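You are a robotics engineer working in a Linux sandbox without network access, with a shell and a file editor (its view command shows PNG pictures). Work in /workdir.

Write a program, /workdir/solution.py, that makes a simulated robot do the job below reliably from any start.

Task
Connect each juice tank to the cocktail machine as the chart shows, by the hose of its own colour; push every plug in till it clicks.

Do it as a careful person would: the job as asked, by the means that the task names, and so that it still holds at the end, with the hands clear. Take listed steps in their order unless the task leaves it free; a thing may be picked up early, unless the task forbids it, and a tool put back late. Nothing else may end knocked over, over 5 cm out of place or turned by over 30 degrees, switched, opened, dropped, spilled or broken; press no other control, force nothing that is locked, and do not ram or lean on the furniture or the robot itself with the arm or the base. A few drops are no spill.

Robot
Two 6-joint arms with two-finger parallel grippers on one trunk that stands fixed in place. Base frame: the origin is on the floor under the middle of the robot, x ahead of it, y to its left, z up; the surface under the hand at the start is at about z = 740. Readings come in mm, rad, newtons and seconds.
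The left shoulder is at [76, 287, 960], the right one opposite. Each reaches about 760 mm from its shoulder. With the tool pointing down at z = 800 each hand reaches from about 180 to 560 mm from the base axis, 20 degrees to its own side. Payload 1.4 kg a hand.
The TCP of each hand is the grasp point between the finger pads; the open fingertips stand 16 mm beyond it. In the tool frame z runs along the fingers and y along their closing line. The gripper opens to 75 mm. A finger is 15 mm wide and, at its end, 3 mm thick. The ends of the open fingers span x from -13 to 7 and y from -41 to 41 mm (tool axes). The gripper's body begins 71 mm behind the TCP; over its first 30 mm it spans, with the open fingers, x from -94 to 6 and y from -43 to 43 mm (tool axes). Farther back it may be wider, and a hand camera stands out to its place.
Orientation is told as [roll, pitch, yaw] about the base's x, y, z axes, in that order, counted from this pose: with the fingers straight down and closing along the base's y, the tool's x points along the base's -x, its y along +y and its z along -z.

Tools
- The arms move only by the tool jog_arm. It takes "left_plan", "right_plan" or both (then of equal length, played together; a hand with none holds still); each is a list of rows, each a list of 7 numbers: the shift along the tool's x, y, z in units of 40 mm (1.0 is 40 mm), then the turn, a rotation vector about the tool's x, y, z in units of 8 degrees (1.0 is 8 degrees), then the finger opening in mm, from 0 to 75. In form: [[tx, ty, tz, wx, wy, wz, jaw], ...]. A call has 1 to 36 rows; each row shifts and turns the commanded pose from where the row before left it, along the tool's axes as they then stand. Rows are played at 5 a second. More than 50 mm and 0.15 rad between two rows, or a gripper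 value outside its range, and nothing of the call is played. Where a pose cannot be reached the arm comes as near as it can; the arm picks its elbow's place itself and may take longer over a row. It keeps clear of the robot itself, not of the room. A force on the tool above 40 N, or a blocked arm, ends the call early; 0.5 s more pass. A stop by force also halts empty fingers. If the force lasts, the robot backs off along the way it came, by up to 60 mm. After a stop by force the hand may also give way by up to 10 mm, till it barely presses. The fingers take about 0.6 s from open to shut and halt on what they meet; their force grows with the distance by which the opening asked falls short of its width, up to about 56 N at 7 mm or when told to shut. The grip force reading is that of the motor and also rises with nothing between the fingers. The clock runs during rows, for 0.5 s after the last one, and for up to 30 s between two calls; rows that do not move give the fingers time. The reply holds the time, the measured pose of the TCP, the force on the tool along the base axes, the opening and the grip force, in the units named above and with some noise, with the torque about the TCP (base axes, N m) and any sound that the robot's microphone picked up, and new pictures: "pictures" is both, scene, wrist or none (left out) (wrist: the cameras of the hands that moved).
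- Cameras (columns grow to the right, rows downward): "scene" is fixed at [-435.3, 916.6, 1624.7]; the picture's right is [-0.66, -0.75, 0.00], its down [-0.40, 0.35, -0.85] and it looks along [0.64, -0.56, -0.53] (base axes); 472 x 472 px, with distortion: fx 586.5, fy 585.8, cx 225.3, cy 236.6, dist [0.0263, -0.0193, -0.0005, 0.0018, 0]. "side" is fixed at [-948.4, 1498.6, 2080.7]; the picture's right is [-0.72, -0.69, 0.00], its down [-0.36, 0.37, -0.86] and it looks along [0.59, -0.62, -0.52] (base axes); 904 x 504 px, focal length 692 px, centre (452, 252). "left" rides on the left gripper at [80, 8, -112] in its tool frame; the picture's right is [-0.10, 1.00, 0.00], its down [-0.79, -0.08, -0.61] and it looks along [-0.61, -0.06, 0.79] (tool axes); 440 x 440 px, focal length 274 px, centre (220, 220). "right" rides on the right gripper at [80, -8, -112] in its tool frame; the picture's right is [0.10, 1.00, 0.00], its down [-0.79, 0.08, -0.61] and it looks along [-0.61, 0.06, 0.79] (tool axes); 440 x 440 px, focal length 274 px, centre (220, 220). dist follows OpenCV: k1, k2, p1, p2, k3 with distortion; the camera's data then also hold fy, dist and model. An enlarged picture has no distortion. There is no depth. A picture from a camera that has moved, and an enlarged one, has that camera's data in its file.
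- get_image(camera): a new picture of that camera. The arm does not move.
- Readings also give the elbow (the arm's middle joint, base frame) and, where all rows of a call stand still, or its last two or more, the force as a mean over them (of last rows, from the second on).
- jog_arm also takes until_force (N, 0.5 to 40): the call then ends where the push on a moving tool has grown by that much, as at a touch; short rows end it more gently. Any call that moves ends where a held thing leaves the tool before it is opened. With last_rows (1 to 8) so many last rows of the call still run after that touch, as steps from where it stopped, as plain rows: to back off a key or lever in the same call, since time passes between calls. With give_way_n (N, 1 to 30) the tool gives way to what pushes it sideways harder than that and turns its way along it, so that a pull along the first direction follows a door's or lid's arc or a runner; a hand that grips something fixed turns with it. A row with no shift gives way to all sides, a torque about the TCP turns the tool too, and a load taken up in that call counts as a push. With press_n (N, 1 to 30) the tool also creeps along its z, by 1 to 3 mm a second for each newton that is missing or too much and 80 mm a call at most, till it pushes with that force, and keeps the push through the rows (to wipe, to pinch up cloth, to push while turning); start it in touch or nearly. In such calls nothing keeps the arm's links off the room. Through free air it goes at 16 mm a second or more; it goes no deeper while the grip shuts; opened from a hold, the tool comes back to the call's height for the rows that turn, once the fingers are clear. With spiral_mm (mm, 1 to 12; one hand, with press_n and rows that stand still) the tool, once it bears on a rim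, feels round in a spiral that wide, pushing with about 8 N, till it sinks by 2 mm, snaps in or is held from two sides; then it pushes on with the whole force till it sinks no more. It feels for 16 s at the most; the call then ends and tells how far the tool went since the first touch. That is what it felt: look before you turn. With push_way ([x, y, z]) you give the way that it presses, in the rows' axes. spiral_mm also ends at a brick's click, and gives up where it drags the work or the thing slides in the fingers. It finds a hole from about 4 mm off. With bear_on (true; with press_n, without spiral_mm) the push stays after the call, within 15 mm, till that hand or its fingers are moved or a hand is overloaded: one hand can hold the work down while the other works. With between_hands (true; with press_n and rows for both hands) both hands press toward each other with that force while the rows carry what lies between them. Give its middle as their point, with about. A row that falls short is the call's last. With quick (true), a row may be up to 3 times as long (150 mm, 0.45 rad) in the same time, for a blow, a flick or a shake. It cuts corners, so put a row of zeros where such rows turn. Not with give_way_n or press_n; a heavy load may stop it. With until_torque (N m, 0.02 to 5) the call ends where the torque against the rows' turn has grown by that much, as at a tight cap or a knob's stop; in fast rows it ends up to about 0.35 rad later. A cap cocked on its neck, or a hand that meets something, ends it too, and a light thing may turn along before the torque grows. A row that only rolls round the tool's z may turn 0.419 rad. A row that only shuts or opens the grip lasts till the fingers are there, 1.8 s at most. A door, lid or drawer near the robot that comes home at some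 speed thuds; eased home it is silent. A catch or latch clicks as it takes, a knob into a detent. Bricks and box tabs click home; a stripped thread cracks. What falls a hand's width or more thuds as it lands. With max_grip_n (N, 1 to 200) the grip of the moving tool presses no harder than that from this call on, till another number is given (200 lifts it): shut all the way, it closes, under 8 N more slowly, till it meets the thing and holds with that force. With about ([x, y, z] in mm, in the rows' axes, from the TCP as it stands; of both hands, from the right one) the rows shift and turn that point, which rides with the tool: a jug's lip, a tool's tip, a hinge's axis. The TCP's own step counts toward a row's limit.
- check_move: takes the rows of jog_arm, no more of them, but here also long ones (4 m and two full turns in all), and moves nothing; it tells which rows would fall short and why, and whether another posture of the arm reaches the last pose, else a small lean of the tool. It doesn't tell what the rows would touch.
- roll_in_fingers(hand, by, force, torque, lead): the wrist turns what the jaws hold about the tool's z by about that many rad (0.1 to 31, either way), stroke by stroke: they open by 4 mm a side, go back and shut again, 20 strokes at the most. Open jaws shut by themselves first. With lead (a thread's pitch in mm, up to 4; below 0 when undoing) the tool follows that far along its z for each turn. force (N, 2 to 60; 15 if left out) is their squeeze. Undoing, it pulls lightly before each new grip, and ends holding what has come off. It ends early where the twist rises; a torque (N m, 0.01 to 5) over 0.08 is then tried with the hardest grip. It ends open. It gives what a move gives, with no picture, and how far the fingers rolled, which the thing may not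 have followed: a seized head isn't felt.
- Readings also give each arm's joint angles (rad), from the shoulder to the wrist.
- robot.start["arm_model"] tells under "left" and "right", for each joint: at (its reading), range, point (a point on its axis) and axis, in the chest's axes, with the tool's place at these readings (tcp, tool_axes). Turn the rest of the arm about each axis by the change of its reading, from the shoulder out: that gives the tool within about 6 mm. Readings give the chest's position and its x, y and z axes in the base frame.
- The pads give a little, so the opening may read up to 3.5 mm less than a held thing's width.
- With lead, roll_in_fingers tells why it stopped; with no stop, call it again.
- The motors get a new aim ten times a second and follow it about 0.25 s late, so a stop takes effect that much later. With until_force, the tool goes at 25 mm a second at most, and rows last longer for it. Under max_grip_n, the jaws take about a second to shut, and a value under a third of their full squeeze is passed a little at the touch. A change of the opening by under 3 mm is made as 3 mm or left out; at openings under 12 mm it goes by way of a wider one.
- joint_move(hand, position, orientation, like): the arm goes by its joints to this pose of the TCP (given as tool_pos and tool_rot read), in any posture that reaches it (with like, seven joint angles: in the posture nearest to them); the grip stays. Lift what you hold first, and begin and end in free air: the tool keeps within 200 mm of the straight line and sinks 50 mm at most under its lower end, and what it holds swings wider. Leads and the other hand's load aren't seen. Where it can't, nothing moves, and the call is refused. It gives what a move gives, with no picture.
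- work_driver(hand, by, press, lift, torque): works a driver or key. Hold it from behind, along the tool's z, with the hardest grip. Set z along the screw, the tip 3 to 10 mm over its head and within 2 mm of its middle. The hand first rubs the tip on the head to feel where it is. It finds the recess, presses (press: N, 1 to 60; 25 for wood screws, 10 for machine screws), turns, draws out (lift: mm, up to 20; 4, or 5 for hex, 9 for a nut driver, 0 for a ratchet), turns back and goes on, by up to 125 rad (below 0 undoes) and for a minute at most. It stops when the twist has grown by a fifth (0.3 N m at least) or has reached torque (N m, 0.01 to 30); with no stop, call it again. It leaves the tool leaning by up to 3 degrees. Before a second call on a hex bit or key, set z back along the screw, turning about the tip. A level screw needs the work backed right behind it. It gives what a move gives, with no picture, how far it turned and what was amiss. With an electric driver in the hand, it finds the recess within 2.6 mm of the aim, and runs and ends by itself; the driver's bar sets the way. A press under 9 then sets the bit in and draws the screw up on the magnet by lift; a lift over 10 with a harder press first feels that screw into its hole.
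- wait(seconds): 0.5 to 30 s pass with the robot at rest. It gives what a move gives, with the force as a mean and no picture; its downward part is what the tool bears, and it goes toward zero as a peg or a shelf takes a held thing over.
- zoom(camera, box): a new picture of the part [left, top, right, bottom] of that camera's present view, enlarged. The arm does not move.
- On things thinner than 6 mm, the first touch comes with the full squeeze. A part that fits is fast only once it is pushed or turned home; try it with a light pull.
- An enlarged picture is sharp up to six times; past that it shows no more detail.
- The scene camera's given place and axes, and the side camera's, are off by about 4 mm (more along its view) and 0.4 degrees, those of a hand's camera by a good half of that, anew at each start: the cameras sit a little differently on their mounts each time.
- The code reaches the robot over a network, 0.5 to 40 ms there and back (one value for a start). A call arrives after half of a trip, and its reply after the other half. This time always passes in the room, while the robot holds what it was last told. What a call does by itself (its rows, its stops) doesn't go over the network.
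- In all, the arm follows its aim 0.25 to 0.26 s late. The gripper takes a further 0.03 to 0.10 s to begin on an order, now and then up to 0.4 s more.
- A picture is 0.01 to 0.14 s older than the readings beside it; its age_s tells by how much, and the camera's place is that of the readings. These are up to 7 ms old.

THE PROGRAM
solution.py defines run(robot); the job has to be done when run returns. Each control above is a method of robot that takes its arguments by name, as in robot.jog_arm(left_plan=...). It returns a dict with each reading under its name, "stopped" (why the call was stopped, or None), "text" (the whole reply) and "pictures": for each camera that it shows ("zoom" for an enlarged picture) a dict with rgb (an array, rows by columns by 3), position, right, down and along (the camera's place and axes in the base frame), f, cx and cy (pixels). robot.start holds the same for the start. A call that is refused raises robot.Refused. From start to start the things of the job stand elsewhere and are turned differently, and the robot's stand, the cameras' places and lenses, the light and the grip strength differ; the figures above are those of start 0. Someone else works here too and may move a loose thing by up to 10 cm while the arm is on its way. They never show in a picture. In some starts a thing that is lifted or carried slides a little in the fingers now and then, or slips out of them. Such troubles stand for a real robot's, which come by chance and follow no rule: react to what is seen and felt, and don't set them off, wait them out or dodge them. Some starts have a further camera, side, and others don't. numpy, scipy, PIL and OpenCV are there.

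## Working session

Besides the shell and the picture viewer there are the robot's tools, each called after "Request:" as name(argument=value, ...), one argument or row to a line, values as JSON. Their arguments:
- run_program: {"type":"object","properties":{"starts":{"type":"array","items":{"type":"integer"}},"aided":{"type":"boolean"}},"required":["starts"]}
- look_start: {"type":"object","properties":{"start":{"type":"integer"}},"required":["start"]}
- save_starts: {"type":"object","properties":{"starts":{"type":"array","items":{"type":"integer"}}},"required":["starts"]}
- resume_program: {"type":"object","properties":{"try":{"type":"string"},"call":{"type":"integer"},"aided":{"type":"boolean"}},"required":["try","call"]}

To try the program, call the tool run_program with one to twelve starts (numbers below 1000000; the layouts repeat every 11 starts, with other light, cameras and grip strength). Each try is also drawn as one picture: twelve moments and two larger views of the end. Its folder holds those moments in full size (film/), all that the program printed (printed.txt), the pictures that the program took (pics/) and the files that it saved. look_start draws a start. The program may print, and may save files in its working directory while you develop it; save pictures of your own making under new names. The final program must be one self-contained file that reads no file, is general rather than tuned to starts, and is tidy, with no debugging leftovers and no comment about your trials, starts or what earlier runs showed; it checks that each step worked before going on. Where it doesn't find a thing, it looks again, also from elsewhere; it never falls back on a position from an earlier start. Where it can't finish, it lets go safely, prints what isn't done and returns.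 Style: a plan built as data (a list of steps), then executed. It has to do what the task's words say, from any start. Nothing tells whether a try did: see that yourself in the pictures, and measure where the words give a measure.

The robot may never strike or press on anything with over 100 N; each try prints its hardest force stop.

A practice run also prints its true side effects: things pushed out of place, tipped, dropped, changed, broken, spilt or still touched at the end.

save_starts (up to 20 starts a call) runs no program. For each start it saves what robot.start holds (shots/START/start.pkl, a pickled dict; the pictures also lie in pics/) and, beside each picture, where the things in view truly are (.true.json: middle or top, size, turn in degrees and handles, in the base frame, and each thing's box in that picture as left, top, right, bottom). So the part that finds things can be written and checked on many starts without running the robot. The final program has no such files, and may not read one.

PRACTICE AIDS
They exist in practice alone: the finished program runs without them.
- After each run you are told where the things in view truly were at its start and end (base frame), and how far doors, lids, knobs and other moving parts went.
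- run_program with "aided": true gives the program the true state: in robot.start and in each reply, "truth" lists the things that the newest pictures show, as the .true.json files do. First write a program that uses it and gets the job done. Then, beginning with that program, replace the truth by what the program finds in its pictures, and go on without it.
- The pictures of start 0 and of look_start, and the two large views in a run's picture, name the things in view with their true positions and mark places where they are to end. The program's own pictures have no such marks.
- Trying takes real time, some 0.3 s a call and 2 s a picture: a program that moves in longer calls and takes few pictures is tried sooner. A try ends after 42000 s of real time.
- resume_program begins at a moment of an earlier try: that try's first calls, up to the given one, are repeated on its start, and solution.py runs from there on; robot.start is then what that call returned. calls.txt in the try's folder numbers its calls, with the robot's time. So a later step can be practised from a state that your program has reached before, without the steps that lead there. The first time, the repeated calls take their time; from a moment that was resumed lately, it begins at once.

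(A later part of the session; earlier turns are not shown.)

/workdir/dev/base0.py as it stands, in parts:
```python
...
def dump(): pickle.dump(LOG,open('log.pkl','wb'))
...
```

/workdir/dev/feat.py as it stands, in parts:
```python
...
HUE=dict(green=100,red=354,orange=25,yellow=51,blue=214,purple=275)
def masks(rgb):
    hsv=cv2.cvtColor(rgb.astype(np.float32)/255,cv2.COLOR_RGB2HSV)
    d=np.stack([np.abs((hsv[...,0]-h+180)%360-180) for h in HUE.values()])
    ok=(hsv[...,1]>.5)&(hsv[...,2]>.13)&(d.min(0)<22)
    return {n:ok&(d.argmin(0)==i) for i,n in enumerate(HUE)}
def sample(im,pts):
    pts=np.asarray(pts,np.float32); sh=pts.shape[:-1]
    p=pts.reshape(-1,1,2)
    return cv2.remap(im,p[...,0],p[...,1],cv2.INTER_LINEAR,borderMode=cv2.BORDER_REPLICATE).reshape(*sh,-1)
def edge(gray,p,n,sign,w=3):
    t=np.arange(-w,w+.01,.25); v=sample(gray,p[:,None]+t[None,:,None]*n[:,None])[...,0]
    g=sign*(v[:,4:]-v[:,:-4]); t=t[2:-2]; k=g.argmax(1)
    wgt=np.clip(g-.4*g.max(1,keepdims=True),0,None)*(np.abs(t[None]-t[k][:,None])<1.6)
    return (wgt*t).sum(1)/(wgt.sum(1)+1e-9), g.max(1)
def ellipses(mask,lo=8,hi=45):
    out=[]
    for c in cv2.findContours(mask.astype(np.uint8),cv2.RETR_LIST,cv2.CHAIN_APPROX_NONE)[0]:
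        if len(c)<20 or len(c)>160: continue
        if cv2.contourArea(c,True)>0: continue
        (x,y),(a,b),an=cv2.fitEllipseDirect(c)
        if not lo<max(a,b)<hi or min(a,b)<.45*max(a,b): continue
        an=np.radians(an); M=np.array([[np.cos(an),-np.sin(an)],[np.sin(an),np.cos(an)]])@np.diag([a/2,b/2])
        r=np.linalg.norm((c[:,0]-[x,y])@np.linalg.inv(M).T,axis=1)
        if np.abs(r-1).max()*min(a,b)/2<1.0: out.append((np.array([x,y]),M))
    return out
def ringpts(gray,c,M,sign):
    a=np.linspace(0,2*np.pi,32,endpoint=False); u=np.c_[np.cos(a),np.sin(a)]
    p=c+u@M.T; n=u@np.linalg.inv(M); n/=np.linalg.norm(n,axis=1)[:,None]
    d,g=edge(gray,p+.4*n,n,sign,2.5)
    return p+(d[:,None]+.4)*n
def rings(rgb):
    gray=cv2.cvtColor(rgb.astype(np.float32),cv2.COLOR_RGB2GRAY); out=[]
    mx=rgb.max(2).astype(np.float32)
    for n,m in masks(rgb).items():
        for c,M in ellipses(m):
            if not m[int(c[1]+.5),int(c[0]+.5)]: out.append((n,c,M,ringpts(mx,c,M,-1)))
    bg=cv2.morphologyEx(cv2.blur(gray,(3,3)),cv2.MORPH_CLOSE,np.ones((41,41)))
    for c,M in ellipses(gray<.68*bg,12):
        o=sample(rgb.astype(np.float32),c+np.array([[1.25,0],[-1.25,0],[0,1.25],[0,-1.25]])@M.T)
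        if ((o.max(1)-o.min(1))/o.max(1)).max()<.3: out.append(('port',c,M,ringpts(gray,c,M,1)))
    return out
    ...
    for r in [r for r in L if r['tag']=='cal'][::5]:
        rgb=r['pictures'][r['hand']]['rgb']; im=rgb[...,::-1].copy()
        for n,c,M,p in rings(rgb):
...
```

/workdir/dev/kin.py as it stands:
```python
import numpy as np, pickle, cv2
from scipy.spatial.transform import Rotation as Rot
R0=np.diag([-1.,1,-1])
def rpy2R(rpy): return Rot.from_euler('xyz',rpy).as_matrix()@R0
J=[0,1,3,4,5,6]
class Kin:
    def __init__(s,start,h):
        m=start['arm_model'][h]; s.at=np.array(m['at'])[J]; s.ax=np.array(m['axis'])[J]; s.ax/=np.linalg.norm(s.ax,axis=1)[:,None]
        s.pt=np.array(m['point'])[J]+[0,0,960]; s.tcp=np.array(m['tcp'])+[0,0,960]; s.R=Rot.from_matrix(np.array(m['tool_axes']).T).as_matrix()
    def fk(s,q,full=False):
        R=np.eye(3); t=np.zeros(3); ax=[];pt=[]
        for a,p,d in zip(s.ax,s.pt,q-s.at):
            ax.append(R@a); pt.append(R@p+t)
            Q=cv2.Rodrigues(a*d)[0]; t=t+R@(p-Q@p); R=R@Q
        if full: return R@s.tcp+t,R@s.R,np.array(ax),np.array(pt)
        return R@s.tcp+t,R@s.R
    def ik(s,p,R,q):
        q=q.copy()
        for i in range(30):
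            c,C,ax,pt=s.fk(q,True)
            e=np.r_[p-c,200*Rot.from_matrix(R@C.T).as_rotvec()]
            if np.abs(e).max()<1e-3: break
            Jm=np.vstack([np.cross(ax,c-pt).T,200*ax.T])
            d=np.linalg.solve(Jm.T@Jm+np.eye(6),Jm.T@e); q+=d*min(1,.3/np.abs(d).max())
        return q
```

View /workdir/tmp/a.png

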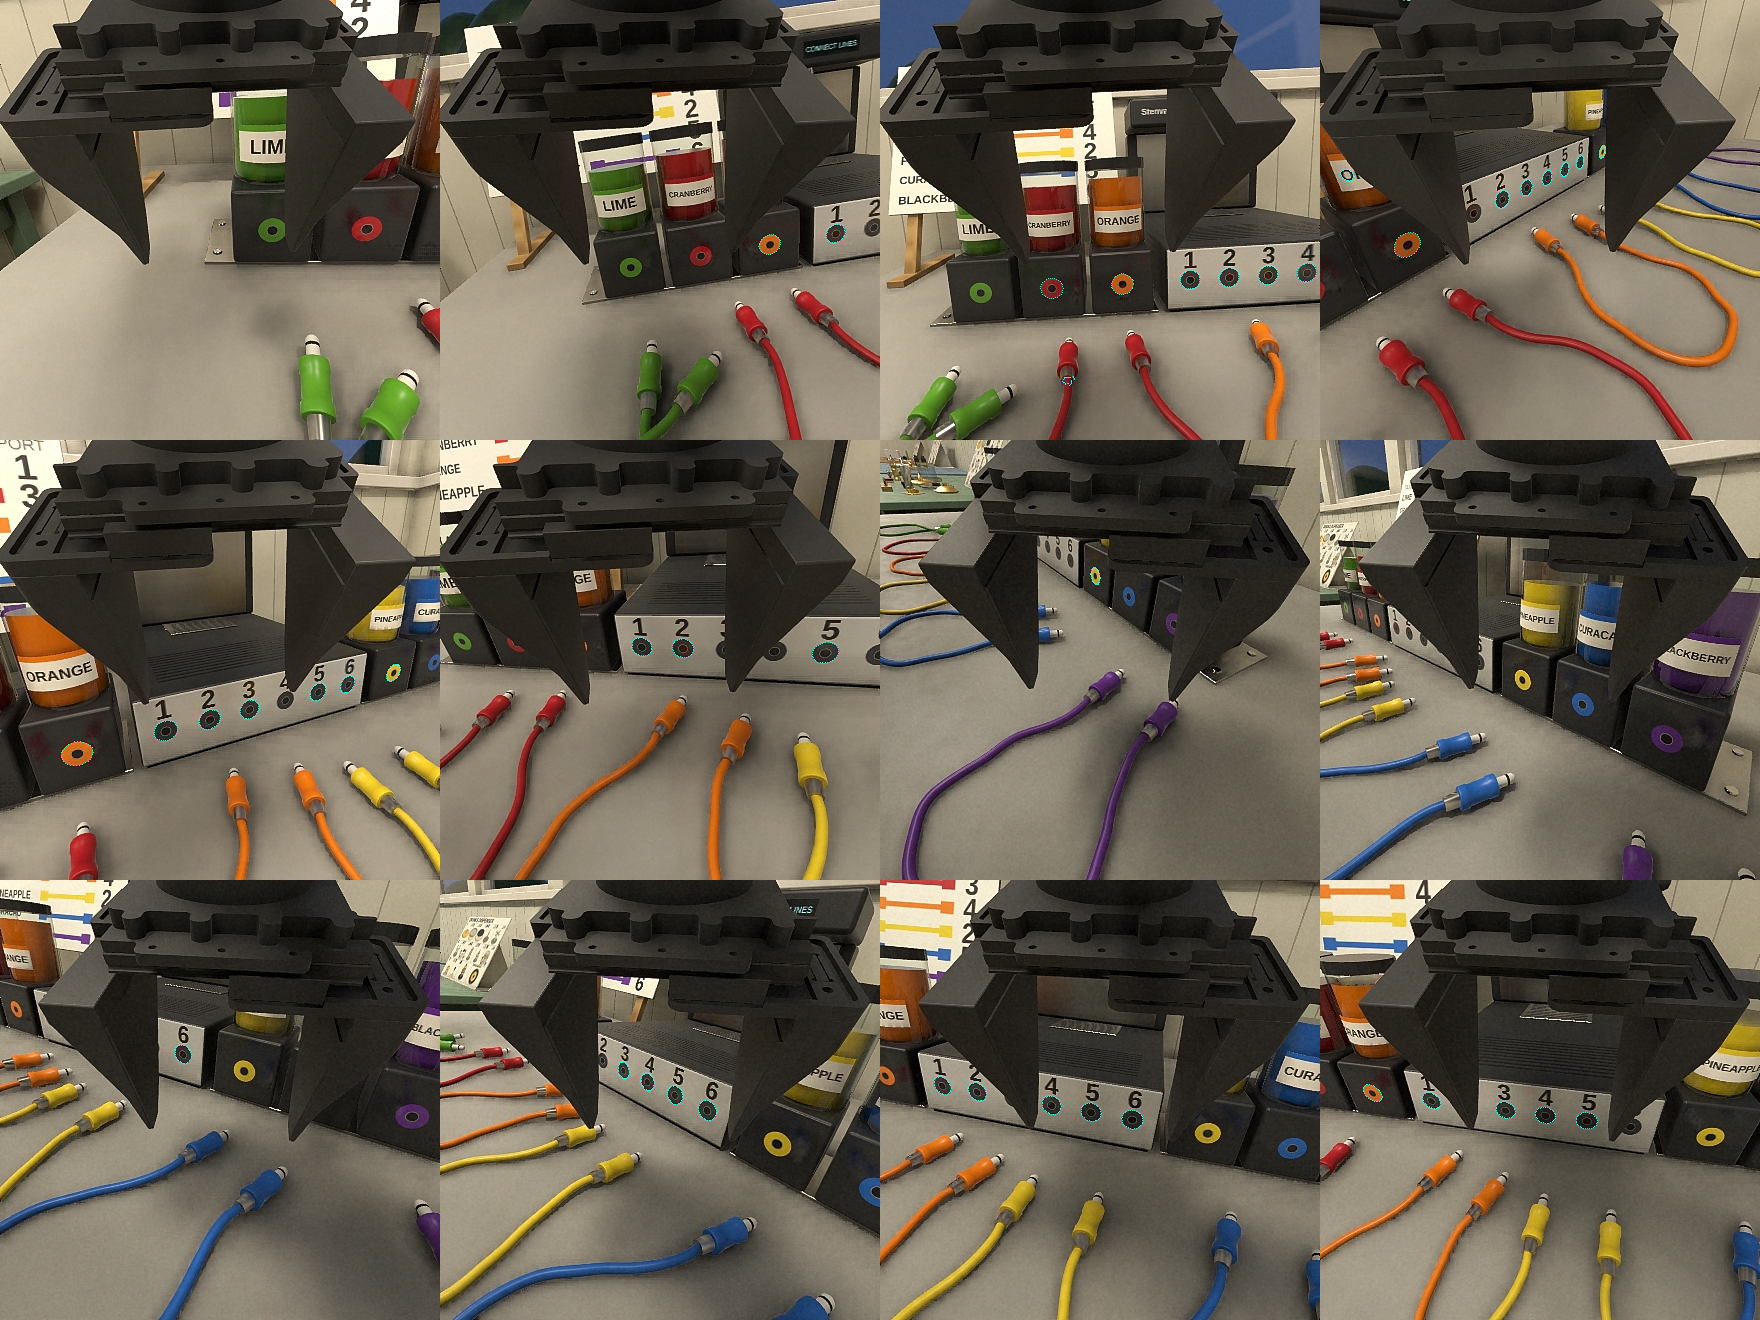

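```bash
cd /workdir/dev; cat > t4.py <<'EOF'
from kin import *
np.set_printoptions(suppress=True,linewidth=170,precision=2)
for run in ('004_start2','004_start9'):
    L=pickle.load(open(f'/workdir/runs/{run}/log.pkl','rb'))
    h='left'; K=Kin(L[0],h); D=[];T=[]
    for r in L:
        if r['tag']=='cal' and r['hand']==h:
            q=np.array(r[h+'_joint angles'])[J]; p,R,ax,pt=K.fk(q,True)
            qc=K.ik(r['cmd_p'],r['cmd_R'],q)
            tau=np.cross(ax,(p-pt)/1000)@r[h+'_contact_force']+ax@r[h+'_torque']
            D.append(q-qc);T.append(tau)
    D=np.array(D);T=np.array(T)
    for j in range(6):
        k,b=np.polyfit(D[:,j],T[:,j],1); print(run,j,round(k,1),round(b,3),np.corrcoef(D[:,j],T[:,j])[0,1].round(2),T[:,j].std().round(3))
print(L[5]['text'])
EOF
python3 t4.py
```

```text
004_start2 0 36.9 0.018 0.71 0.302
004_start2 1 -9.7 0.169 -0.36 0.389
004_start2 2 57.0 0.242 0.92 0.926
004_start2 3 -17.7 0.31 -0.5 0.557
004_start2 4 -3.8 -0.008 -0.45 0.124
004_start2 5 7.3 -0.009 0.72 0.105
004_start9 0 33.4 0.003 0.65 0.35
004_start9 1 -8.6 0.11 -0.34 0.39
004_start9 2 57.3 0.139 0.92 0.981
004_start9 3 -18.4 0.318 -0.49 0.605
004_start9 4 -4.2 -0.002 -0.34 0.163
004_start9 5 6.8 -0.019 0.67 0.115
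t: 13.6
left_tool_pos: [354.8, 352.2, 840.1]
left_tool_rot: [-0.031, -0.332, -0.358]
left_contact_force: [-3.6, -0.3, 0.2]
left_mean force: [-2.78, 0.09, 0.05]
left_torque: [-0.03, 0.02, -0.05]
left_opening: 74.9
left_gripper_force: 0.0
left_joint angles: [-0.213, 0.155, 0.0, 2.234, 0.487, 1.368, -0.548]
left_elbow: [119.1, 313.1, 1221.0]
right_tool_pos: [280.2, -380.1, 981.7]
right_tool_rot: [-0.007, -0.337, -0.005]
right_contact_force: [2.3, 0.4, 1.1]
right_mean force: [2.3, 0.23, 1.95]
right_torque: [-0.03, 0.04, -0.05]
right_opening: 74.9
right_gripper_force: 0.2
right_joint angles: [-0.365, -0.283, 0.0, 2.054, 1.052, 1.461, -0.34]
right_elbow: [10.0, -281.1, 1213.1]
left joints allow a turn about the tool's z of: [1.571, -2.793]
chest position: [0.1, -0.2, 960.0]
chest axes: [[1.0, 0.0, 0.0], [0.0, 1.0, 0.0], [0.0, 0.0, 1.0]]
```

```bash
cd /workdir/dev; python3 - <<'EOF'
s=open('feat.py').read()
s=s.replace("""    ok=(hsv[...,1]>.5)&(hsv[...,2]>.13)&(d.min(0)<22)""","""    ok=(hsv[...,1]>.42)&(hsv[...,1]*hsv[...,2]>.12)&(d.min(0)<22)""")
s=s.replace("""        for c,M in ellipses(m):
            if not m[int(c[1]+.5),int(c[0]+.5)]: out.append((n,c,M,ringpts(mx,c,M,-1)))""","""        for c,M in ellipses(m):
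            if mx[int(c[1]+.5),int(c[0]+.5)]<.75*sample(mx,c+np.array([[.7,0],[-.7,0]])@M.T).mean(): out.append((n,c,M,ringpts(mx,c,M,-1)))""")
s=s.replace("min(a,b)/2<1.0","min(a,b)/2<1.3")
open('feat.py','w').write(s)
EOF
cat > ba.py <<'EOF'
from feat import *
import sys, itertools
from scipy.optimize import least_squares
from scipy.sparse import lil_matrix
np.set_printoptions(suppress=True,linewidth=170,precision=2)
NAMES=['green','red','orange','1','2','3','4','5','6','yellow','blue','purple']
run=sys.argv[1]
L=pickle.load(open(f'/workdir/runs/{run}/log.pkl','rb'))
plugs=[t for t in L[0]['truth'] if 'plug' in t['name']]
def cam(c): return np.array([c['right'],c['down'],c['along']]),np.array(c['position'])
def prj(R,p,X,f=273.8):
    q=(X-p)@R.T; return f*q[...,:2]/np.maximum(q[...,2:],10)+219.5
def adj(R,p,e): return R@cv2.Rodrigues(-e[3:])[0],p+e[:3]
Y=np.array([325,250,175,110,66,22,-22,-66,-110,-175,-250,-325.])
V=[]
for r in L:
    if r['tag'] in('cal','init','front'):
        c=r['pictures'][r['hand']]; rgb=c['rgb']; rs=[x for x in rings(rgb)]
        blobs=[]
        for n,m in masks(rgb).items():
            dt=cv2.distanceTransform(cv2.morphologyEx(m.astype(np.uint8),cv2.MORPH_CLOSE,np.ones((3,3))),cv2.DIST_L2,5)
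            blobs.append((n,dt))
        V.append(dict(r=r,R=cam(c)[0],p=cam(c)[1],rings=rs,dt=dict(blobs),rgb=rgb))
# first association: try shifts of the picture
best=None
def assoc(v,X,tol=9):
    bst=(0,0,None,None)
    U=prj(v['R'],v['p'],X)
    for a,(n,c,M,_) in enumerate(v['rings']):
        for i in ([NAMES.index(n)] if n!='port' else range(3,9)):
            if np.linalg.norm(U[i]-c)>55: continue
            pairs=[(i,a)]; e=np.zeros(6)
            for it in range(3):
                def res(e):
                    R,p=adj(v['R'],v['p'],e)
                    return np.r_[np.concatenate([prj(R,p,X[i])-v['rings'][a][1] for i,a in pairs]),e[:3]/10,e[3:]/.05]
                s=least_squares(res,e,method='lm'); e=s.x; U2=prj(*adj(v['R'],v['p'],e),X); pairs2=[]
                for b,(n2,c2,M2,_) in enumerate(v['rings']):
                    ii=[NAMES.index(n2)] if n2!='port' else list(range(3,9))
                    d=np.linalg.norm(U2[ii]-c2,axis=1); k=ii[d.argmin()]
                    size=np.linalg.norm(M2,2)*np.linalg.norm(X[k]-v['p'])/273.8
                    if d.min()<tol and 8<size<19: pairs2.append((k,b))
                if not pairs2: break
                pairs=pairs2
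            sc=len(pairs)-s.cost/8
            if pairs2 and sc>bst[0]: bst=(sc,len(pairs),pairs,e)
    return bst
x0,y0=float(sys.argv[2]),float(sys.argv[3])
X=np.c_[np.full(12,x0),Y+y0,np.full(12,778)]
for v in V:
    _,n,v['pairs'],v['e']=assoc(v,X)
V=[v for v in V if v['pairs'] and len(v['pairs'])>=3]
print(len(V),[len(v['pairs']) for v in V])
def ringres(R,p,C,rad,pts,yaw):
    d=np.c_[(pts-219.5)/273.8,np.ones(len(pts))]@R; n=np.array([np.cos(yaw),np.sin(yaw),0])
    t=((C-p)@n)/(d@n); Q=p+t[:,None]*d-C; Q*=rad/np.linalg.norm(Q,axis=1)[:,None]
    return (prj(R,p,C+Q)-pts).ravel()
def res(x):
    X=x[:36].reshape(12,3); out=[]; yaw=-np.polyfit(X[:,1],X[:,0],1)[0]
    for v,e in zip(V,x[38:].reshape(-1,6)):
        R,p=adj(v['R'],v['p'],e)
        for i,a in v['pairs']: out.append(ringres(R,p,X[i],x[36+(3<=i<9)],v['rings'][a][3][::2],yaw)/.4)
        out.append(np.r_[e[:3]/6,e[3:]/.05])
    return np.concatenate(out)
x=np.r_[X.ravel(),11,11,np.concatenate([v['e'] for v in V])]
S=lil_matrix((len(res(x)),len(x))); k=0
for j,v in enumerate(V):
    n=32*len(v['pairs'])+6; S[k:k+n,:38]=1; S[k:k+n,38+6*j:44+6*j]=1; k+=n
s=least_squares(res,x,jac_sparsity=S,loss='soft_l1',x_scale='jac',max_nfev=40)
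X=s.x[:36].reshape(12,3); print(np.c_[X,np.r_[0,np.diff(X[:,1])]],s.x[36:38],np.sqrt((s.fun**2).mean())*.4)
for v,e in zip(V,s.x[38:].reshape(-1,6)): v['e']=e
for h in('left','right'):
    E=np.array([v['e'] for v in V if v['r']['hand']==h])*[1,1,1,57.3,57.3,57.3]; print(h,E.mean(0),E.std(0))
pickle.dump((X,V),open(f'/workdir/tmp/ba_{run}.pkl','wb'))
EOF
time python3 ba.py 004_start2 480 0 & time python3 ba.py 004_start9 470 -20; wait
```

```text
48 [7, 3, 4, 5, 5, 3, 3, 5, 5, 6, 5, 4, 3, 8, 3, 6, 5, 4, 3, 3, 3, 4, 5, 7, 4, 6, 5, 3, 4, 3, 7, 4, 5, 4, 7, 3, 5, 4, 6, 6, 4, 5, 5, 5, 4, 5, 6, 3]
[[ 457.84  317.85  778.93    0.  ]
 [ 456.22  238.42  779.48  -79.43]
 [ 454.73  159.29  779.88  -79.13]
 [ 453.32   82.77  780.46  -76.52]
 [ 452.6    38.37  780.61  -44.4 ]
 [ 451.92   -6.1   780.73  -44.47]
 [ 451.3   -50.55  780.79  -44.45]
 [ 450.79  -95.11  780.83  -44.55]
 [ 450.28 -139.74  780.88  -44.63]
 [ 449.4  -216.7   780.76  -76.96]
 [ 448.67 -296.53  780.66  -79.83]
 [ 445.47 -377.98  782.12  -81.45]] [12.26 10.87] 0.17346739395672903
left [-0.16  4.03 -0.65  2.79  0.33 -1.1 ] [4.25 8.75 3.24 0.89 0.81 0.35]
right [ 2.88 -1.31  0.95 -2.11  0.57  1.88] [2.44 2.14 1.62 0.5  0.41 0.33]
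56 [6, 4, 3, 3, 3, 5, 3, 3, 4, 4, 6, 4, 6, 5, 7, 5, 6, 7, 6, 5, 3, 4, 4, 6, 4, 5, 6, 8, 4, 5, 7, 4, 4, 6, 5, 5, 4, 9, 3, 4, 4, 4, 4, 4, 7, 5, 5, 6, 3, 5, 6, 6, 5, 5, 6, 3]
[[ 464.55  363.87  780.1     0.  ]
 [ 466.12  285.13  780.02  -78.74]
 [ 467.77  206.42  779.89  -78.71]
 [ 469.05  129.9   780.12  -76.53]
 [ 469.82   85.54  780.12  -44.36]
 [ 470.69   41.15  780.08  -44.39]
 [ 471.53   -3.12  780.02  -44.27]
 [ 472.41  -47.43  779.96  -44.31]
 [ 473.3   -91.72  779.9   -44.29]
 [ 474.91 -167.96  779.55  -76.24]
 [ 476.58 -246.74  779.43  -78.78]
 [ 478.21 -325.55  779.27  -78.82]] [12.06 10.93] 0.11523509124020428
left [ 0.45  3.11 -0.44  1.28 -1.31 -0.86] [1.45 8.12 1.89 0.15 0.36 0.3 ]
right [-0.48 -2.22  0.42 -1.91  0.72  3.36] [2.9  4.03 1.43 0.88 0.9  0.31]
real	0m33.988s
user	0m28.171s
sys	0m1.369s

real	0m36.589s
user	0m30.610s
sys	0m1.237s
```

```bash
cd /workdir/dev; cat > t5.py <<'EOF'
from feat import *
np.set_printoptions(suppress=True,linewidth=170,precision=2)
H={n:[] for n in HUE};G=[]
for i in range(20):
    s=pickle.load(open(f'/workdir/shots/{i}/start.pkl','rb'))
    for h in('left','right'):
        rgb=s['pictures'][h]['rgb'][:170].astype(np.float32)
        mx=rgb.max(2);g=(mx-rgb.min(2)<.25*mx)&(mx>70)
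        w=np.median(rgb[g],0);G.append(w); rgb=rgb*w.mean()/w
        hsv=cv2.cvtColor(rgb/255,cv2.COLOR_RGB2HSV)
        for n,m in masks(rgb).items():
            m=cv2.erode((m&(hsv[...,1]>.55)).astype(np.uint8),np.ones((3,3)))>0
            if m.sum()>60:
                d=(hsv[m,0]-HUE[n]+180)%360-180
                H[n].append([np.median(d)+HUE[n],d.std(),np.median(hsv[m,1]),np.median(hsv[m,2])*255/w.mean()])
for n,a in H.items():
    a=np.array(a);print(n,len(a),a.min(0),np.median(a,0),a.max(0))
G=np.array(G);print(G.min(0),G.max(0),(G/G[:,1:2]).min(0),(G/G[:,1:2]).max(0))
EOF
python3 t5.py; python3 - <<'EOF'
import cv2
im=cv2.imread('/workdir/runs/004_start2/pics/092_zoom.png')[::-1,::-1][130:400,170:320]
cv2.imwrite('/workdir/tmp/b.png',cv2.resize(im,None,fx=3,fy=3,interpolation=cv2.INTER_CUBIC))
EOF
```

```text
green 20 [95.01  0.56  0.62  0.65] [96.08  1.18  0.68  0.81] [96.79  1.72  0.71  0.9 ]
red 29 [356.76   0.56   0.64   0.86] [357.22   1.06   0.68   1.06] [358.77   1.55   0.75   1.39]
orange 38 [23.28  0.9   0.7   1.2 ] [25.54  1.25  0.74  1.47] [28.06  1.96  0.83  2.05]
yellow 38 [48.65  0.45  0.64  1.28] [51.5   0.88  0.68  1.49] [53.8   2.74  0.74  2.2 ]
blue 31 [213.42   0.41   0.67   0.94] [218.99   1.1    0.71   1.22] [220.13   1.66   0.76   1.34]
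purple 20 [267.27   0.75   0.6    0.65] [269.08   1.11   0.63   0.8 ] [285.37   2.64   0.65   0.96]
[97. 87. 74.] [178. 176. 170.] [0.95 1.   0.83] [1.11 1.   0.99]
```

View /workdir/tmp/b.png

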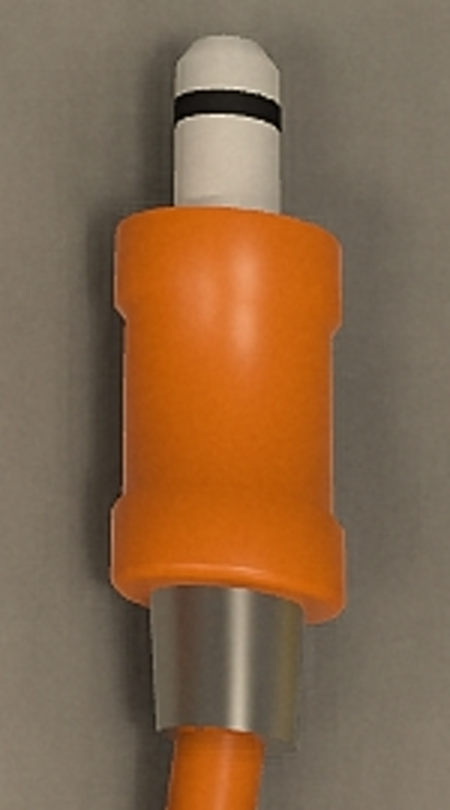

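```bash
cd /workdir/dev; cat > ba2.py <<'EOF'
from feat import *
import sys
from scipy.optimize import least_squares
from scipy.sparse import lil_matrix
np.set_printoptions(suppress=True,linewidth=170,precision=2)
HUES=dict(green=96,red=357,orange=25,yellow=51,blue=218,purple=270)
NAMES=['green','red','orange','1','2','3','4','5','6','yellow','blue','purple']
run=sys.argv[1]
X0,V=pickle.load(open(f'/workdir/tmp/ba_{run}.pkl','rb'))
L=pickle.load(open(f'/workdir/runs/{run}/log.pkl','rb'))
plugs=[t for t in L[0]['truth'] if 'plug' in t['name'] and t['tilt']==90]
def prj(R,p,X,f=273.8):
    q=(X-p)@R.T; return f*q[...,:2]/np.maximum(q[...,2:],10)+219.5
def adj(R,p,e): return R@cv2.Rodrigues(-e[3:])[0],p+e[:3]
for v in V:
    rgb=v['rgb'].astype(np.float32); mx=rgb.max(2); g=(mx-rgb.min(2)<.25*mx)&(mx>70); w=np.median(rgb[g],0); rgb*=w.mean()/w
    hsv=cv2.cvtColor(rgb/255,cv2.COLOR_RGB2HSV); ch=rgb.max(2)-rgb.min(2)
    v['map']={n:ch*np.exp(-(((hsv[...,0]-h+180)%360-180)/20)**4) for n,h in HUES.items()}; v['map']['grey']=rgb.min(2)
    m=np.zeros((440,440),np.uint8); m[290:]=1
    tips=[(292,175),(143,190)] if v['r']['hand']=='left' else [(290,190),(141,175)]
    cv2.fillPoly(m,[np.array([tips[0],(285,330),(440,330),(440,310)]),np.array([tips[1],(150,330),(0,330),(0,310)])],1)
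    v['blk']=cv2.dilate(m,np.ones((13,13)))
def machine(g):
    # g: x,y,z,yaw, pitchP, gap, pitchT, rT, rP, top, bottom, half
    Y=np.r_[2.5*g[4]+g[5]+g[6]*np.array([2,1,0]),g[4]*np.array([2.5,1.5,.5])]; Y=np.r_[Y,-Y[::-1]]
    a=np.linspace(0,2*np.pi,16,endpoint=False); P=[];N=[];K=[]
    for i,y in enumerate(Y):
        port=3<=i<9; u=np.c_[0*a,np.cos(a),np.sin(a)]
        P.append([0,y,0]+u*g[7+port]); N.append(-u if port else u); K+=['grey' if port else NAMES[i]]*16
    t=np.linspace(-120,120,25)
    for z,s in((g[9],1),(g[10],-1)): P.append(np.c_[0*t,t,0*t+z]); N.append(np.tile([0,0,s],(25,1))); K+=['grey']*25
    t=np.linspace(-25,25,6)
    for s in(1,-1): P.append(np.c_[0*t,0*t+s*g[11],t]); N.append(np.tile([0,s,0],(6,1))); K+=['grey']*6
    Q=cv2.Rodrigues(np.array([0,0,g[3]]))[0]; N=np.vstack(N)
    return np.vstack(P)@Q.T+g[:3],np.cross([1,0,0],N)@Q.T,N@Q.T,K
def plug(c,yaw,p,h):
    a=np.array([np.cos(yaw),np.sin(yaw),0]); d=p-c; al=d@a; d=d-al*a; D=np.linalg.norm(d); d/=D; w=np.cross(a,d)
    P=[];T=[];N=[]
    for s,r in((11,h[0]),(9,h[0]),(-10,h[0]),(-12,h[0]),(4,h[1]),(1,h[1]),(-2,h[1])):
        for k in(1,-1):
            u=d*r/D+k*w*np.sqrt(1-(r/D)**2); P.append(c+s*a+r*u);T.append(a);N.append(u)
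    for s in(h[2],h[3]):
        toward=(al-s)*s>0
        for ph in ((-70,-55,55,70) if toward else (-50,-25,0,25,50)):
            ph=np.radians(ph); u=(-d if toward else d)*np.cos(ph)+w*np.sin(ph); P.append(c+s*a+(h[0]-.3)*u);T.append(np.cross(a,u));N.append(a*np.sign(s))
    return np.array(P),np.array(T),np.array(N)
def measure(v,R,p,P,T,N,K,w):
    u=prj(R,p,P); t=prj(R,p,P+T*.1)-u; n=np.c_[t[:,1],-t[:,0]]; n/=np.linalg.norm(n,axis=1)[:,None]+1e-9
    n*=np.sign(((prj(R,p,P+N*.1)-u)*n).sum(1))[:,None]
    ok=(u>6).all(1)&(u<433).all(1)&((P-p)@R[2]>40); ui=u.clip(0,439).astype(int); ok&=v['blk'][ui[:,1],ui[:,0]]==0
    d=np.zeros(len(u)); K=np.array(K)
    for k in set(K[ok]):
        m=ok&(K==k); d[m],g=edge(v['map'][k],u[m],n[m],-1,w); ok[m]&=g>10
    return ok,n,u+d[:,None]*n
pc=np.array([t['centre'] for t in plugs]); py=np.radians([t['yaw']+90 for t in plugs]); py=(py+np.pi/2)%np.pi-np.pi/2
pl0=np.c_[pc[:,0]+2*np.cos(py),pc[:,1]+2*np.sin(py),py]; pl0[:,:2]-=4*np.c_[np.cos(py),np.sin(py)]
g=np.r_[X0[3:9].mean(0),-np.polyfit(X0[:,1],X0[:,0],1)[0],44.3,76.3,78.8,12,10.9,36,-33,133]; h=np.array([8.5,7.65,14,-14]); pl=pl0.copy()
E=np.array([v['e'] for v in V]); NG=16+pl.size
def unpack(x): return x[:12],x[12:16],x[16:NG].reshape(-1,3),x[NG:].reshape(-1,6)
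x=np.r_[g,h,pl.ravel(),E.ravel()]
# coarse: plugs found by colour blobs, then edges
def coarse(v,e):
    R,p=adj(v['R'],v['p'],e); obs=[]
    for t,q in zip(plugs,pl0):
        C=np.r_[q[:2],748.5]; u=prj(R,p,C); z=(C-p)@R[2]
        if z<60 or (u<25).any() or (u>415).any() or v['blk'][int(u[1]),int(u[0])]: continue
        m=(v['map'][t['name'].split()[0]]>30).astype(np.uint8); k=int(11*273.8/z)|1
        n,lab,st,ce=cv2.connectedComponentsWithStats(cv2.morphologyEx(m,cv2.MORPH_OPEN,cv2.getStructuringElement(2,(k,k))))
        if n>1:
            d=np.linalg.norm(ce[1:]-u,axis=1); 
            if d.min()<22*273.8/z and np.sort(np.r_[d,999])[1]>d.min()*1.6: obs.append((C,ce[1+d.argmin()]))
    return obs
for v in V: v['obs']=coarse(v,v['e'])
Yg=lambda g:machine(g)[0][:192].reshape(12,16,3).mean(1)
def res0(x):
    g,h,pl,E=unpack(x); C=Yg(g); out=[]
    for v,e in zip(V,E):
        R,p=adj(v['R'],v['p'],e)
        out.append(np.concatenate([(prj(R,p,C[i])-v['rings'][a][1])*2 for i,a in v['pairs']]+[(prj(R,p,c)-u)/1.5 for c,u in v['obs']]+[e[:3]/15,e[3:]/.06]))
    return out
def solve(f,x,extra):
    o=f(x); ex=extra(x); n=sum(map(len,o))+len(ex); S=lil_matrix((n,len(x))); k=0
    for j,r in enumerate(o): S[k:k+len(r),:NG]=1; S[k:k+len(r),NG+6*j:NG+6*j+6]=1; k+=len(r)
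    S[k:,:NG]=1; F=lambda x:np.concatenate(f(x)+[extra(x)]); st=np.r_[[.01]*3,1e-5,[.01]*12,[.01,.01,1e-4]*len(pl),[.01,.01,.01,1e-5,1e-5,1e-5]*len(V)]; S=S.toarray()
    for it in range(3):
        r=F(x); Jm=np.zeros((n,len(x)))
        for i in range(NG): d=np.zeros(len(x)); d[i]=st[i]; Jm[:,i]=(F(x+d)-r)/st[i]
        for i in range(6):
            d=np.zeros(len(x)); d[NG+i::6]=st[NG+i]; Jm[:,NG+i::6]=((F(x+d)-r)/st[NG+i])[:,None]*S[:,NG+i::6]
        dx=np.zeros(len(x))
        for k in range(6):
            w=1/(1+((r+Jm@dx)/2.5)**2); w[-len(ex):]=1; H=Jm.T@(Jm*w[:,None]); dx=-np.linalg.solve(H,Jm.T@(w*r))
        x=x+dx
    print('mad',np.median(np.abs(F(x))).round(2),x[:16]); return x,np.linalg.inv(H)
xi=x.copy(); extra=lambda x:np.r_[(x[4:16]-xi[4:16])/np.array([2,2,2,1,1,5,5,5,.3,.3,.1,1]),(x[16:NG]-xi[16:NG])/np.tile([.4,.4,.01],len(pl))]
x,_=solve(res0,x,extra)
for w in(6,4,2.5):
    g,h,pl,E=unpack(x); M=machine(g)
    for v,e in zip(V,E):
        R,p=adj(v['R'],v['p'],e); v['m']=measure(v,R,p,*M,w); v['pm']=[]
        for j,(t,q) in enumerate(zip(plugs,pl)):
            P,T,N=plug(np.r_[q[:2],748.5],q[2],p,h); m=measure(v,R,p,P,T,N,[t['name'].split()[0]]*len(P),w)
            if m[0].sum()>14: v['pm'].append((j,m))
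    def res(x):
        g,h,pl,E=unpack(x); P=machine(g)[0]; out=[]
        for v,e in zip(V,E):
            R,p=adj(v['R'],v['p'],e); ok,n,u=v['m']; r=[((prj(R,p,P[ok])-u[ok])*n[ok]).sum(1)/.25]
            for j,(ok,n,u) in v['pm']:
                Q=plug(np.r_[pl[j,:2],748.5],pl[j,2],p,h)[0]
                if len(Q)!=len(ok): r.append(np.zeros(ok.sum())); continue
                r.append(((prj(R,p,Q[ok])-u[ok])*n[ok]).sum(1)/.4)
            out.append(np.concatenate(r+[e[:3]/15,e[3:]/.06]))
        return out
    x,Cov=solve(res,x,extra)
g,h,pl,E=unpack(x); sd=np.sqrt(np.diag(Cov))[NG:].reshape(-1,6); print((pl-pl0).T)
out=[]
for v,e,s in zip(V,E,sd):
    R,p=adj(v['R'],v['p'],e); r={k:x for k,x in v['r'].items() if k!='pictures'}; out.append(dict(r=r,R=R,p=p,sd=s,R0=v['R'],p0=v['p'],e=e))
pickle.dump((L[0],g,out),open(f'/workdir/tmp/ba2_{run}.pkl','wb'))
for hd in('left','right'):
    k=[v['r']['hand']==hd for v in V]; u=np.array([1,1,1,57.3,57.3,57.3]); print(hd,E[k].mean(0)*u,E[k].std(0)*u,np.median(sd[k],0)*u)
EOF
export OMP_NUM_THREADS=1 OPENBLAS_NUM_THREADS=1; (time python3 ba2.py 004_start2) > ../tmp/o2 2>&1 & python3 ba2.py 004_start9 > ../tmp/o9 2>&1; wait; cat ../tmp/o2 ../tmp/o9
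```

```text
mad 0.2 [475.28  16.13 778.22   0.02  45.06  77.19  79.61  12.    10.9   36.   -33.   133.     8.5    7.65  14.   -14.  ]
mad 0.51 [477.66  16.   779.55   0.02  45.08  77.56  80.04  12.13  11.11  36.4  -33.64 138.24   8.02   7.7   13.96 -13.57]
mad 0.41 [477.87  16.02 779.58   0.02  45.08  77.58  80.11  12.17  11.11  36.41 -33.65 138.36   8.33   7.46  13.98 -13.98]
mad 0.41 [477.86  16.01 779.6    0.02  45.08  77.58  80.11  12.17  11.11  36.41 -33.64 138.36   8.34   7.45  13.98 -14.04]
[[-0.12  0.21  0.22 -0.13  0.23 -0.07 -0.36 -0.07]
 [-0.02 -0.04  0.4  -0.07 -0.74  0.18  0.18  0.27]
 [ 0.   -0.    0.    0.    0.01  0.   -0.    0.  ]]
left [ 2.22  2.29 -0.09  1.19 -1.55 -0.74] [0.74 8.69 1.86 0.18 0.22 0.31] [0.38 0.32 0.29 0.02 0.06 0.05]
right [  2.9  -10.27   1.75  -1.98   0.52   3.65] [3.44 2.16 1.47 0.87 0.82 0.29] [0.37 0.33 0.28 0.03 0.06 0.05]

real	1m6.263s
user	0m58.469s
sys	0m1.257s
mad 0.26 [457.91 -36.62 779.02  -0.04  45.01  77.4   80.18  12.    10.9   36.   -33.   133.     8.5    7.65  14.   -14.  ]
mad 0.48 [460.3  -37.   779.56  -0.04  45.07  77.57  80.12  12.35  11.    36.52 -33.68 138.3    8.04   7.69  13.9  -13.63]
mad 0.4 [460.46 -37.02 779.6   -0.04  45.09  77.58  80.08  12.37  11.01  36.53 -33.7  138.52   8.31   7.5   13.96 -13.99]
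mad 0.4 [460.46 -37.01 779.6   -0.04  45.09  77.58  80.08  12.37  11.01  36.53 -33.7  138.52   8.32   7.49  13.96 -14.03]
[[-0.06 -0.    0.13 -0.42  0.16  0.09  0.06  0.15 -0.38]
 [-0.03 -0.4   0.25  0.37  0.15 -0.   -0.23 -0.42  0.31]
 [-0.    0.01  0.01 -0.01  0.    0.    0.01 -0.    0.  ]]
left [11.4   4.12 -1.64  3.01 -0.24 -2.72] [ 2.94 10.88  5.39  0.9   0.99  0.57] [0.31 0.24 0.27 0.02 0.07 0.04]
right [ 5.36 -5.66  0.38 -1.87  0.57  0.37] [1.59 1.58 1.08 0.49 0.52 0.3 ] [0.34 0.27 0.26 0.02 0.07 0.04]
```

```bash
cd /workdir/dev; cat > t6.py <<'EOF'
from kin import *
from scipy.optimize import least_squares
np.set_printoptions(suppress=True,linewidth=170,precision=2)
def gravity(K,q):
    p,R,ax,pt=K.fk(q,True)
    com=[(pt[1]+pt[2])/2,(pt[2]+pt[3])/2,(pt[3]+pt[4])/2,pt[5],p+R@[-30,0,-80]]; m=[1.4,1.0,.45,.35,.7]
    return np.array([sum(mm*9.81*np.cross((c-pt[j])/1000,[0,0,-1])@ax[j] for k,(c,mm) in enumerate(zip(com,m)) if k+1>=j) for j in range(6)])
for run in('004_start2','004_start9'):
    st,g,V=pickle.load(open(f'/workdir/tmp/ba2_{run}.pkl','rb'))
    for h in('left','right'):
        K=Kin(st,h); W=[v for v in V if v['r']['hand']==h and v['sd'][:3].max()<1.0 and v['sd'][3:].max()<.003]
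        Q=np.array([np.array(v['r'][h+'_joint angles'])[J] for v in W]); G=np.array([gravity(K,q) for q in Q])
        FR=np.array([K.ik(v['r']['cmd_p'],v['r']['cmd_R'],q)-q for v,q in zip(W,Q)]).clip(-.012,.012)/.012
        T=[(np.array(v['r'][h+'_tool_pos']),rpy2R(v['r'][h+'_tool_rot'])) for v in W]
        cp=np.mean([R.T@(v['p0']-p) for v,(p,R) in zip(W,T)],0); cR=Rot.from_matrix([R.T@v['R0'].T for v,(p,R) in zip(W,T)]).mean().as_matrix()
        def res(x,use):
            out=[]
            for v,q,gq,fr in zip(W,Q,G,FR):
                d=x[:6]+use[0]*x[12:18]*gq+use[1]*x[18:24]*np.tanh(gq/.1)+use[2]*x[24:30]*fr+use[3]*x[30:36]*(q-Q.mean(0))
                p,R=K.fk(q+d); Rc=R@cR@cv2.Rodrigues(x[9:12])[0]; pc=p+R@(cp+x[6:9])
                out.append(np.r_[pc-v['p'],np.degrees(Rot.from_matrix(Rc@v['R']).as_rotvec())/.2])
            return np.r_[np.ravel(out),x[:6]/.1,x[6:9]/4,x[9:12]/.01,x[12:]/.05]
        print(run,h,len(W),'G',G.mean(0),G.std(0))
        for use in([0,0,0,0],[1,0,0,0],[1,1,0,0],[1,1,1,0],[1,1,1,1]):
            s=least_squares(res,np.zeros(36),args=(use,),loss='soft_l1',x_scale='jac'); r=s.fun[:6*len(W)].reshape(-1,6)*[1,1,1,.2,.2,.2]; x=s.x
            print(' ',use,'rms',r.std(0))
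            if sum(use)in(2,4): print('      off',np.degrees(x[:6]),'cam',x[6:9],np.degrees(x[9:12]),'\n      comp',np.degrees(x[12:18]),'play',np.degrees(x[18:24]),'\n      fr',np.degrees(x[24:30]),'gain',x[30:]*100)
EOF
OMP_NUM_THREADS=1 python3 t6.py
```

```text
004_start2 left 28 G [ 0.    5.5   4.95  0.71 -0.07  0.  ] [0.   2.17 0.36 0.22 0.15 0.  ]
  [0, 0, 0, 0] rms [1.03 0.71 0.85 0.22 0.12 0.2 ]
  [1, 0, 0, 0] rms [0.84 0.67 0.48 0.18 0.15 0.17]
  [1, 1, 0, 0] rms [0.81 0.65 0.49 0.18 0.14 0.16]
      off [ 0.41 -0.64  0.17 -1.61  1.29 -0.98] cam [-2.78 -0.85  0.6 ] [-0.72  0.08  0.11] 
      comp [-0.    0.1   0.05  0.74 -0.6   0.05] play [ 0.   -0.16  0.04  0.46  0.35  0.51] 
      fr [0. 0. 0. 0. 0. 0.] gain [0. 0. 0. 0. 0. 0.]
  [1, 1, 1, 0] rms [0.64 0.38 0.46 0.16 0.13 0.14]
  [1, 1, 1, 1] rms [0.6  0.39 0.47 0.16 0.12 0.13]
      off [ 0.48 -1.09  0.79 -1.7   1.26 -0.96] cam [-2.34 -0.8   0.78] [-0.76  0.08  0.12] 
      comp [-0.    0.21 -0.14  1.14 -0.79  0.1 ] play [-0.   -0.27  0.2   0.38  0.26  1.1 ] 
      fr [-0.3  -0.08 -0.01 -0.01 -0.11 -0.05] gain [-0.19 -1.35 -0.07  0.55 -0.61 -0.03]
004_start2 right 27 G [ 0.    5.63  4.87  0.68  0.01 -0.  ] [0.   1.79 0.32 0.22 0.14 0.01]
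  [0, 0, 0, 0] rms [0.7  1.72 0.92 0.31 0.11 0.15]
  [1, 0, 0, 0] rms [0.74 1.61 0.94 0.27 0.11 0.16]
  [1, 1, 0, 0] rms [0.74 1.61 0.93 0.27 0.11 0.16]
      off [-0.63  0.13 -1.07  1.   -0.72 -4.64] cam [ 0.79 -0.17  0.87] [-0.3  -0.11 -0.13] 
      comp [-0.    0.05  0.08  0.5  -0.72 -0.01] play [-0.    0.03 -0.27  0.78  0.04 -0.05] 
      fr [0. 0. 0. 0. 0. 0.] gain [0. 0. 0. 0. 0. 0.]
  [1, 1, 1, 0] rms [0.58 1.43 0.91 0.28 0.1  0.14]
  [1, 1, 1, 1] rms [0.48 1.3  0.78 0.27 0.1  0.15]
      off [-0.47 -1.25 -1.28  1.74 -0.75 -4.61] cam [ 2.4  -0.25  0.52] [-0.23 -0.2  -0.19] 
      comp [ 0.    0.39  0.06 -0.01 -0.28 -0.02] play [-0.   -0.31 -0.31  0.46  0.03 -0.23] 
      fr [-0.25 -0.03 -0.02 -0.04 -0.14  0.01] gain [-0.48 -4.55  0.4  -0.87  0.54 -0.71]
004_start9 left 27 G [ 0.    5.59  4.92  0.7  -0.06  0.  ] [0.   2.13 0.38 0.24 0.17 0.  ]
  [0, 0, 0, 0] rms [ 1.79 11.34  4.44  0.27  1.01  0.56]
  [1, 0, 0, 0] rms [ 1.76 11.32  4.06  0.24  0.98  0.56]
  [1, 1, 0, 0] rms [ 1.79 11.29  4.05  0.23  0.97  0.55]
      off [ 0.04  0.01 -0.6   0.35  0.83 -3.73] cam [-8.6   0.48  7.97] [-0.67  0.1   0.08] 
      comp [-0.    0.1   0.01  0.7  -1.65  0.07] play [-0.    0.   -0.15  0.76  0.53  0.73] 
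      fr [0. 0. 0. 0. 0. 0.] gain [0. 0. 0. 0. 0. 0.]
  [1, 1, 1, 0] rms [ 1.73 11.28  4.03  0.23  0.98  0.54]
  [1, 1, 1, 1] rms [ 1.78 11.24  4.06  0.23  0.99  0.55]
      off [ 0.08 -0.11 -0.5   0.57  0.74 -3.76] cam [-7.89  0.52  7.24] [-0.68  0.11  0.08] 
      comp [ 0.    0.16 -0.04  0.22 -2.43  0.09] play [ 0.   -0.03 -0.12  0.8   0.42  0.91] 
      fr [-0.26 -0.14 -0.02 -0.02 -0.05 -0.04] gain [-0.61 -0.38  0.36 -0.46 -1.34 -0.32]
004_start9 right 21 G [ 0.    5.96  4.91  0.68 -0.01  0.  ] [0.   1.9  0.32 0.22 0.14 0.  ]
  [0, 0, 0, 0] rms [0.8  1.61 0.82 0.13 0.1  0.17]
  [1, 0, 0, 0] rms [0.79 1.59 0.81 0.14 0.08 0.17]
  [1, 1, 0, 0] rms [0.8  1.59 0.81 0.14 0.08 0.17]
      off [-0.06  0.51 -1.08  1.32  1.02 -1.13] cam [-2.12 -3.93  3.82] [-0.14 -0.18  0.01] 
      comp [-0.   -0.01  0.06  0.19  0.42  0.02] play [ 0.    0.13 -0.27  0.59  0.02  0.16] 
      fr [0. 0. 0. 0. 0. 0.] gain [0. 0. 0. 0. 0. 0.]
  [1, 1, 1, 0] rms [0.67 1.49 0.77 0.14 0.09 0.14]
  [1, 1, 1, 1] rms [0.65 1.31 0.75 0.14 0.09 0.17]
      off [ 0.06 -0.09 -0.91  1.25  1.03 -1.09] cam [-0.8  -4.18  3.3 ] [-0.05 -0.25 -0.02] 
      comp [-0.    0.14 -0.04  0.3   1.47 -0.03] play [-0.   -0.02 -0.23  0.57  0.13 -0.32] 
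      fr [-0.14 -0.    0.04  0.01 -0.06 -0.04] gain [-0.57 -2.03  0.07  0.03  1.39 -0.55]
```

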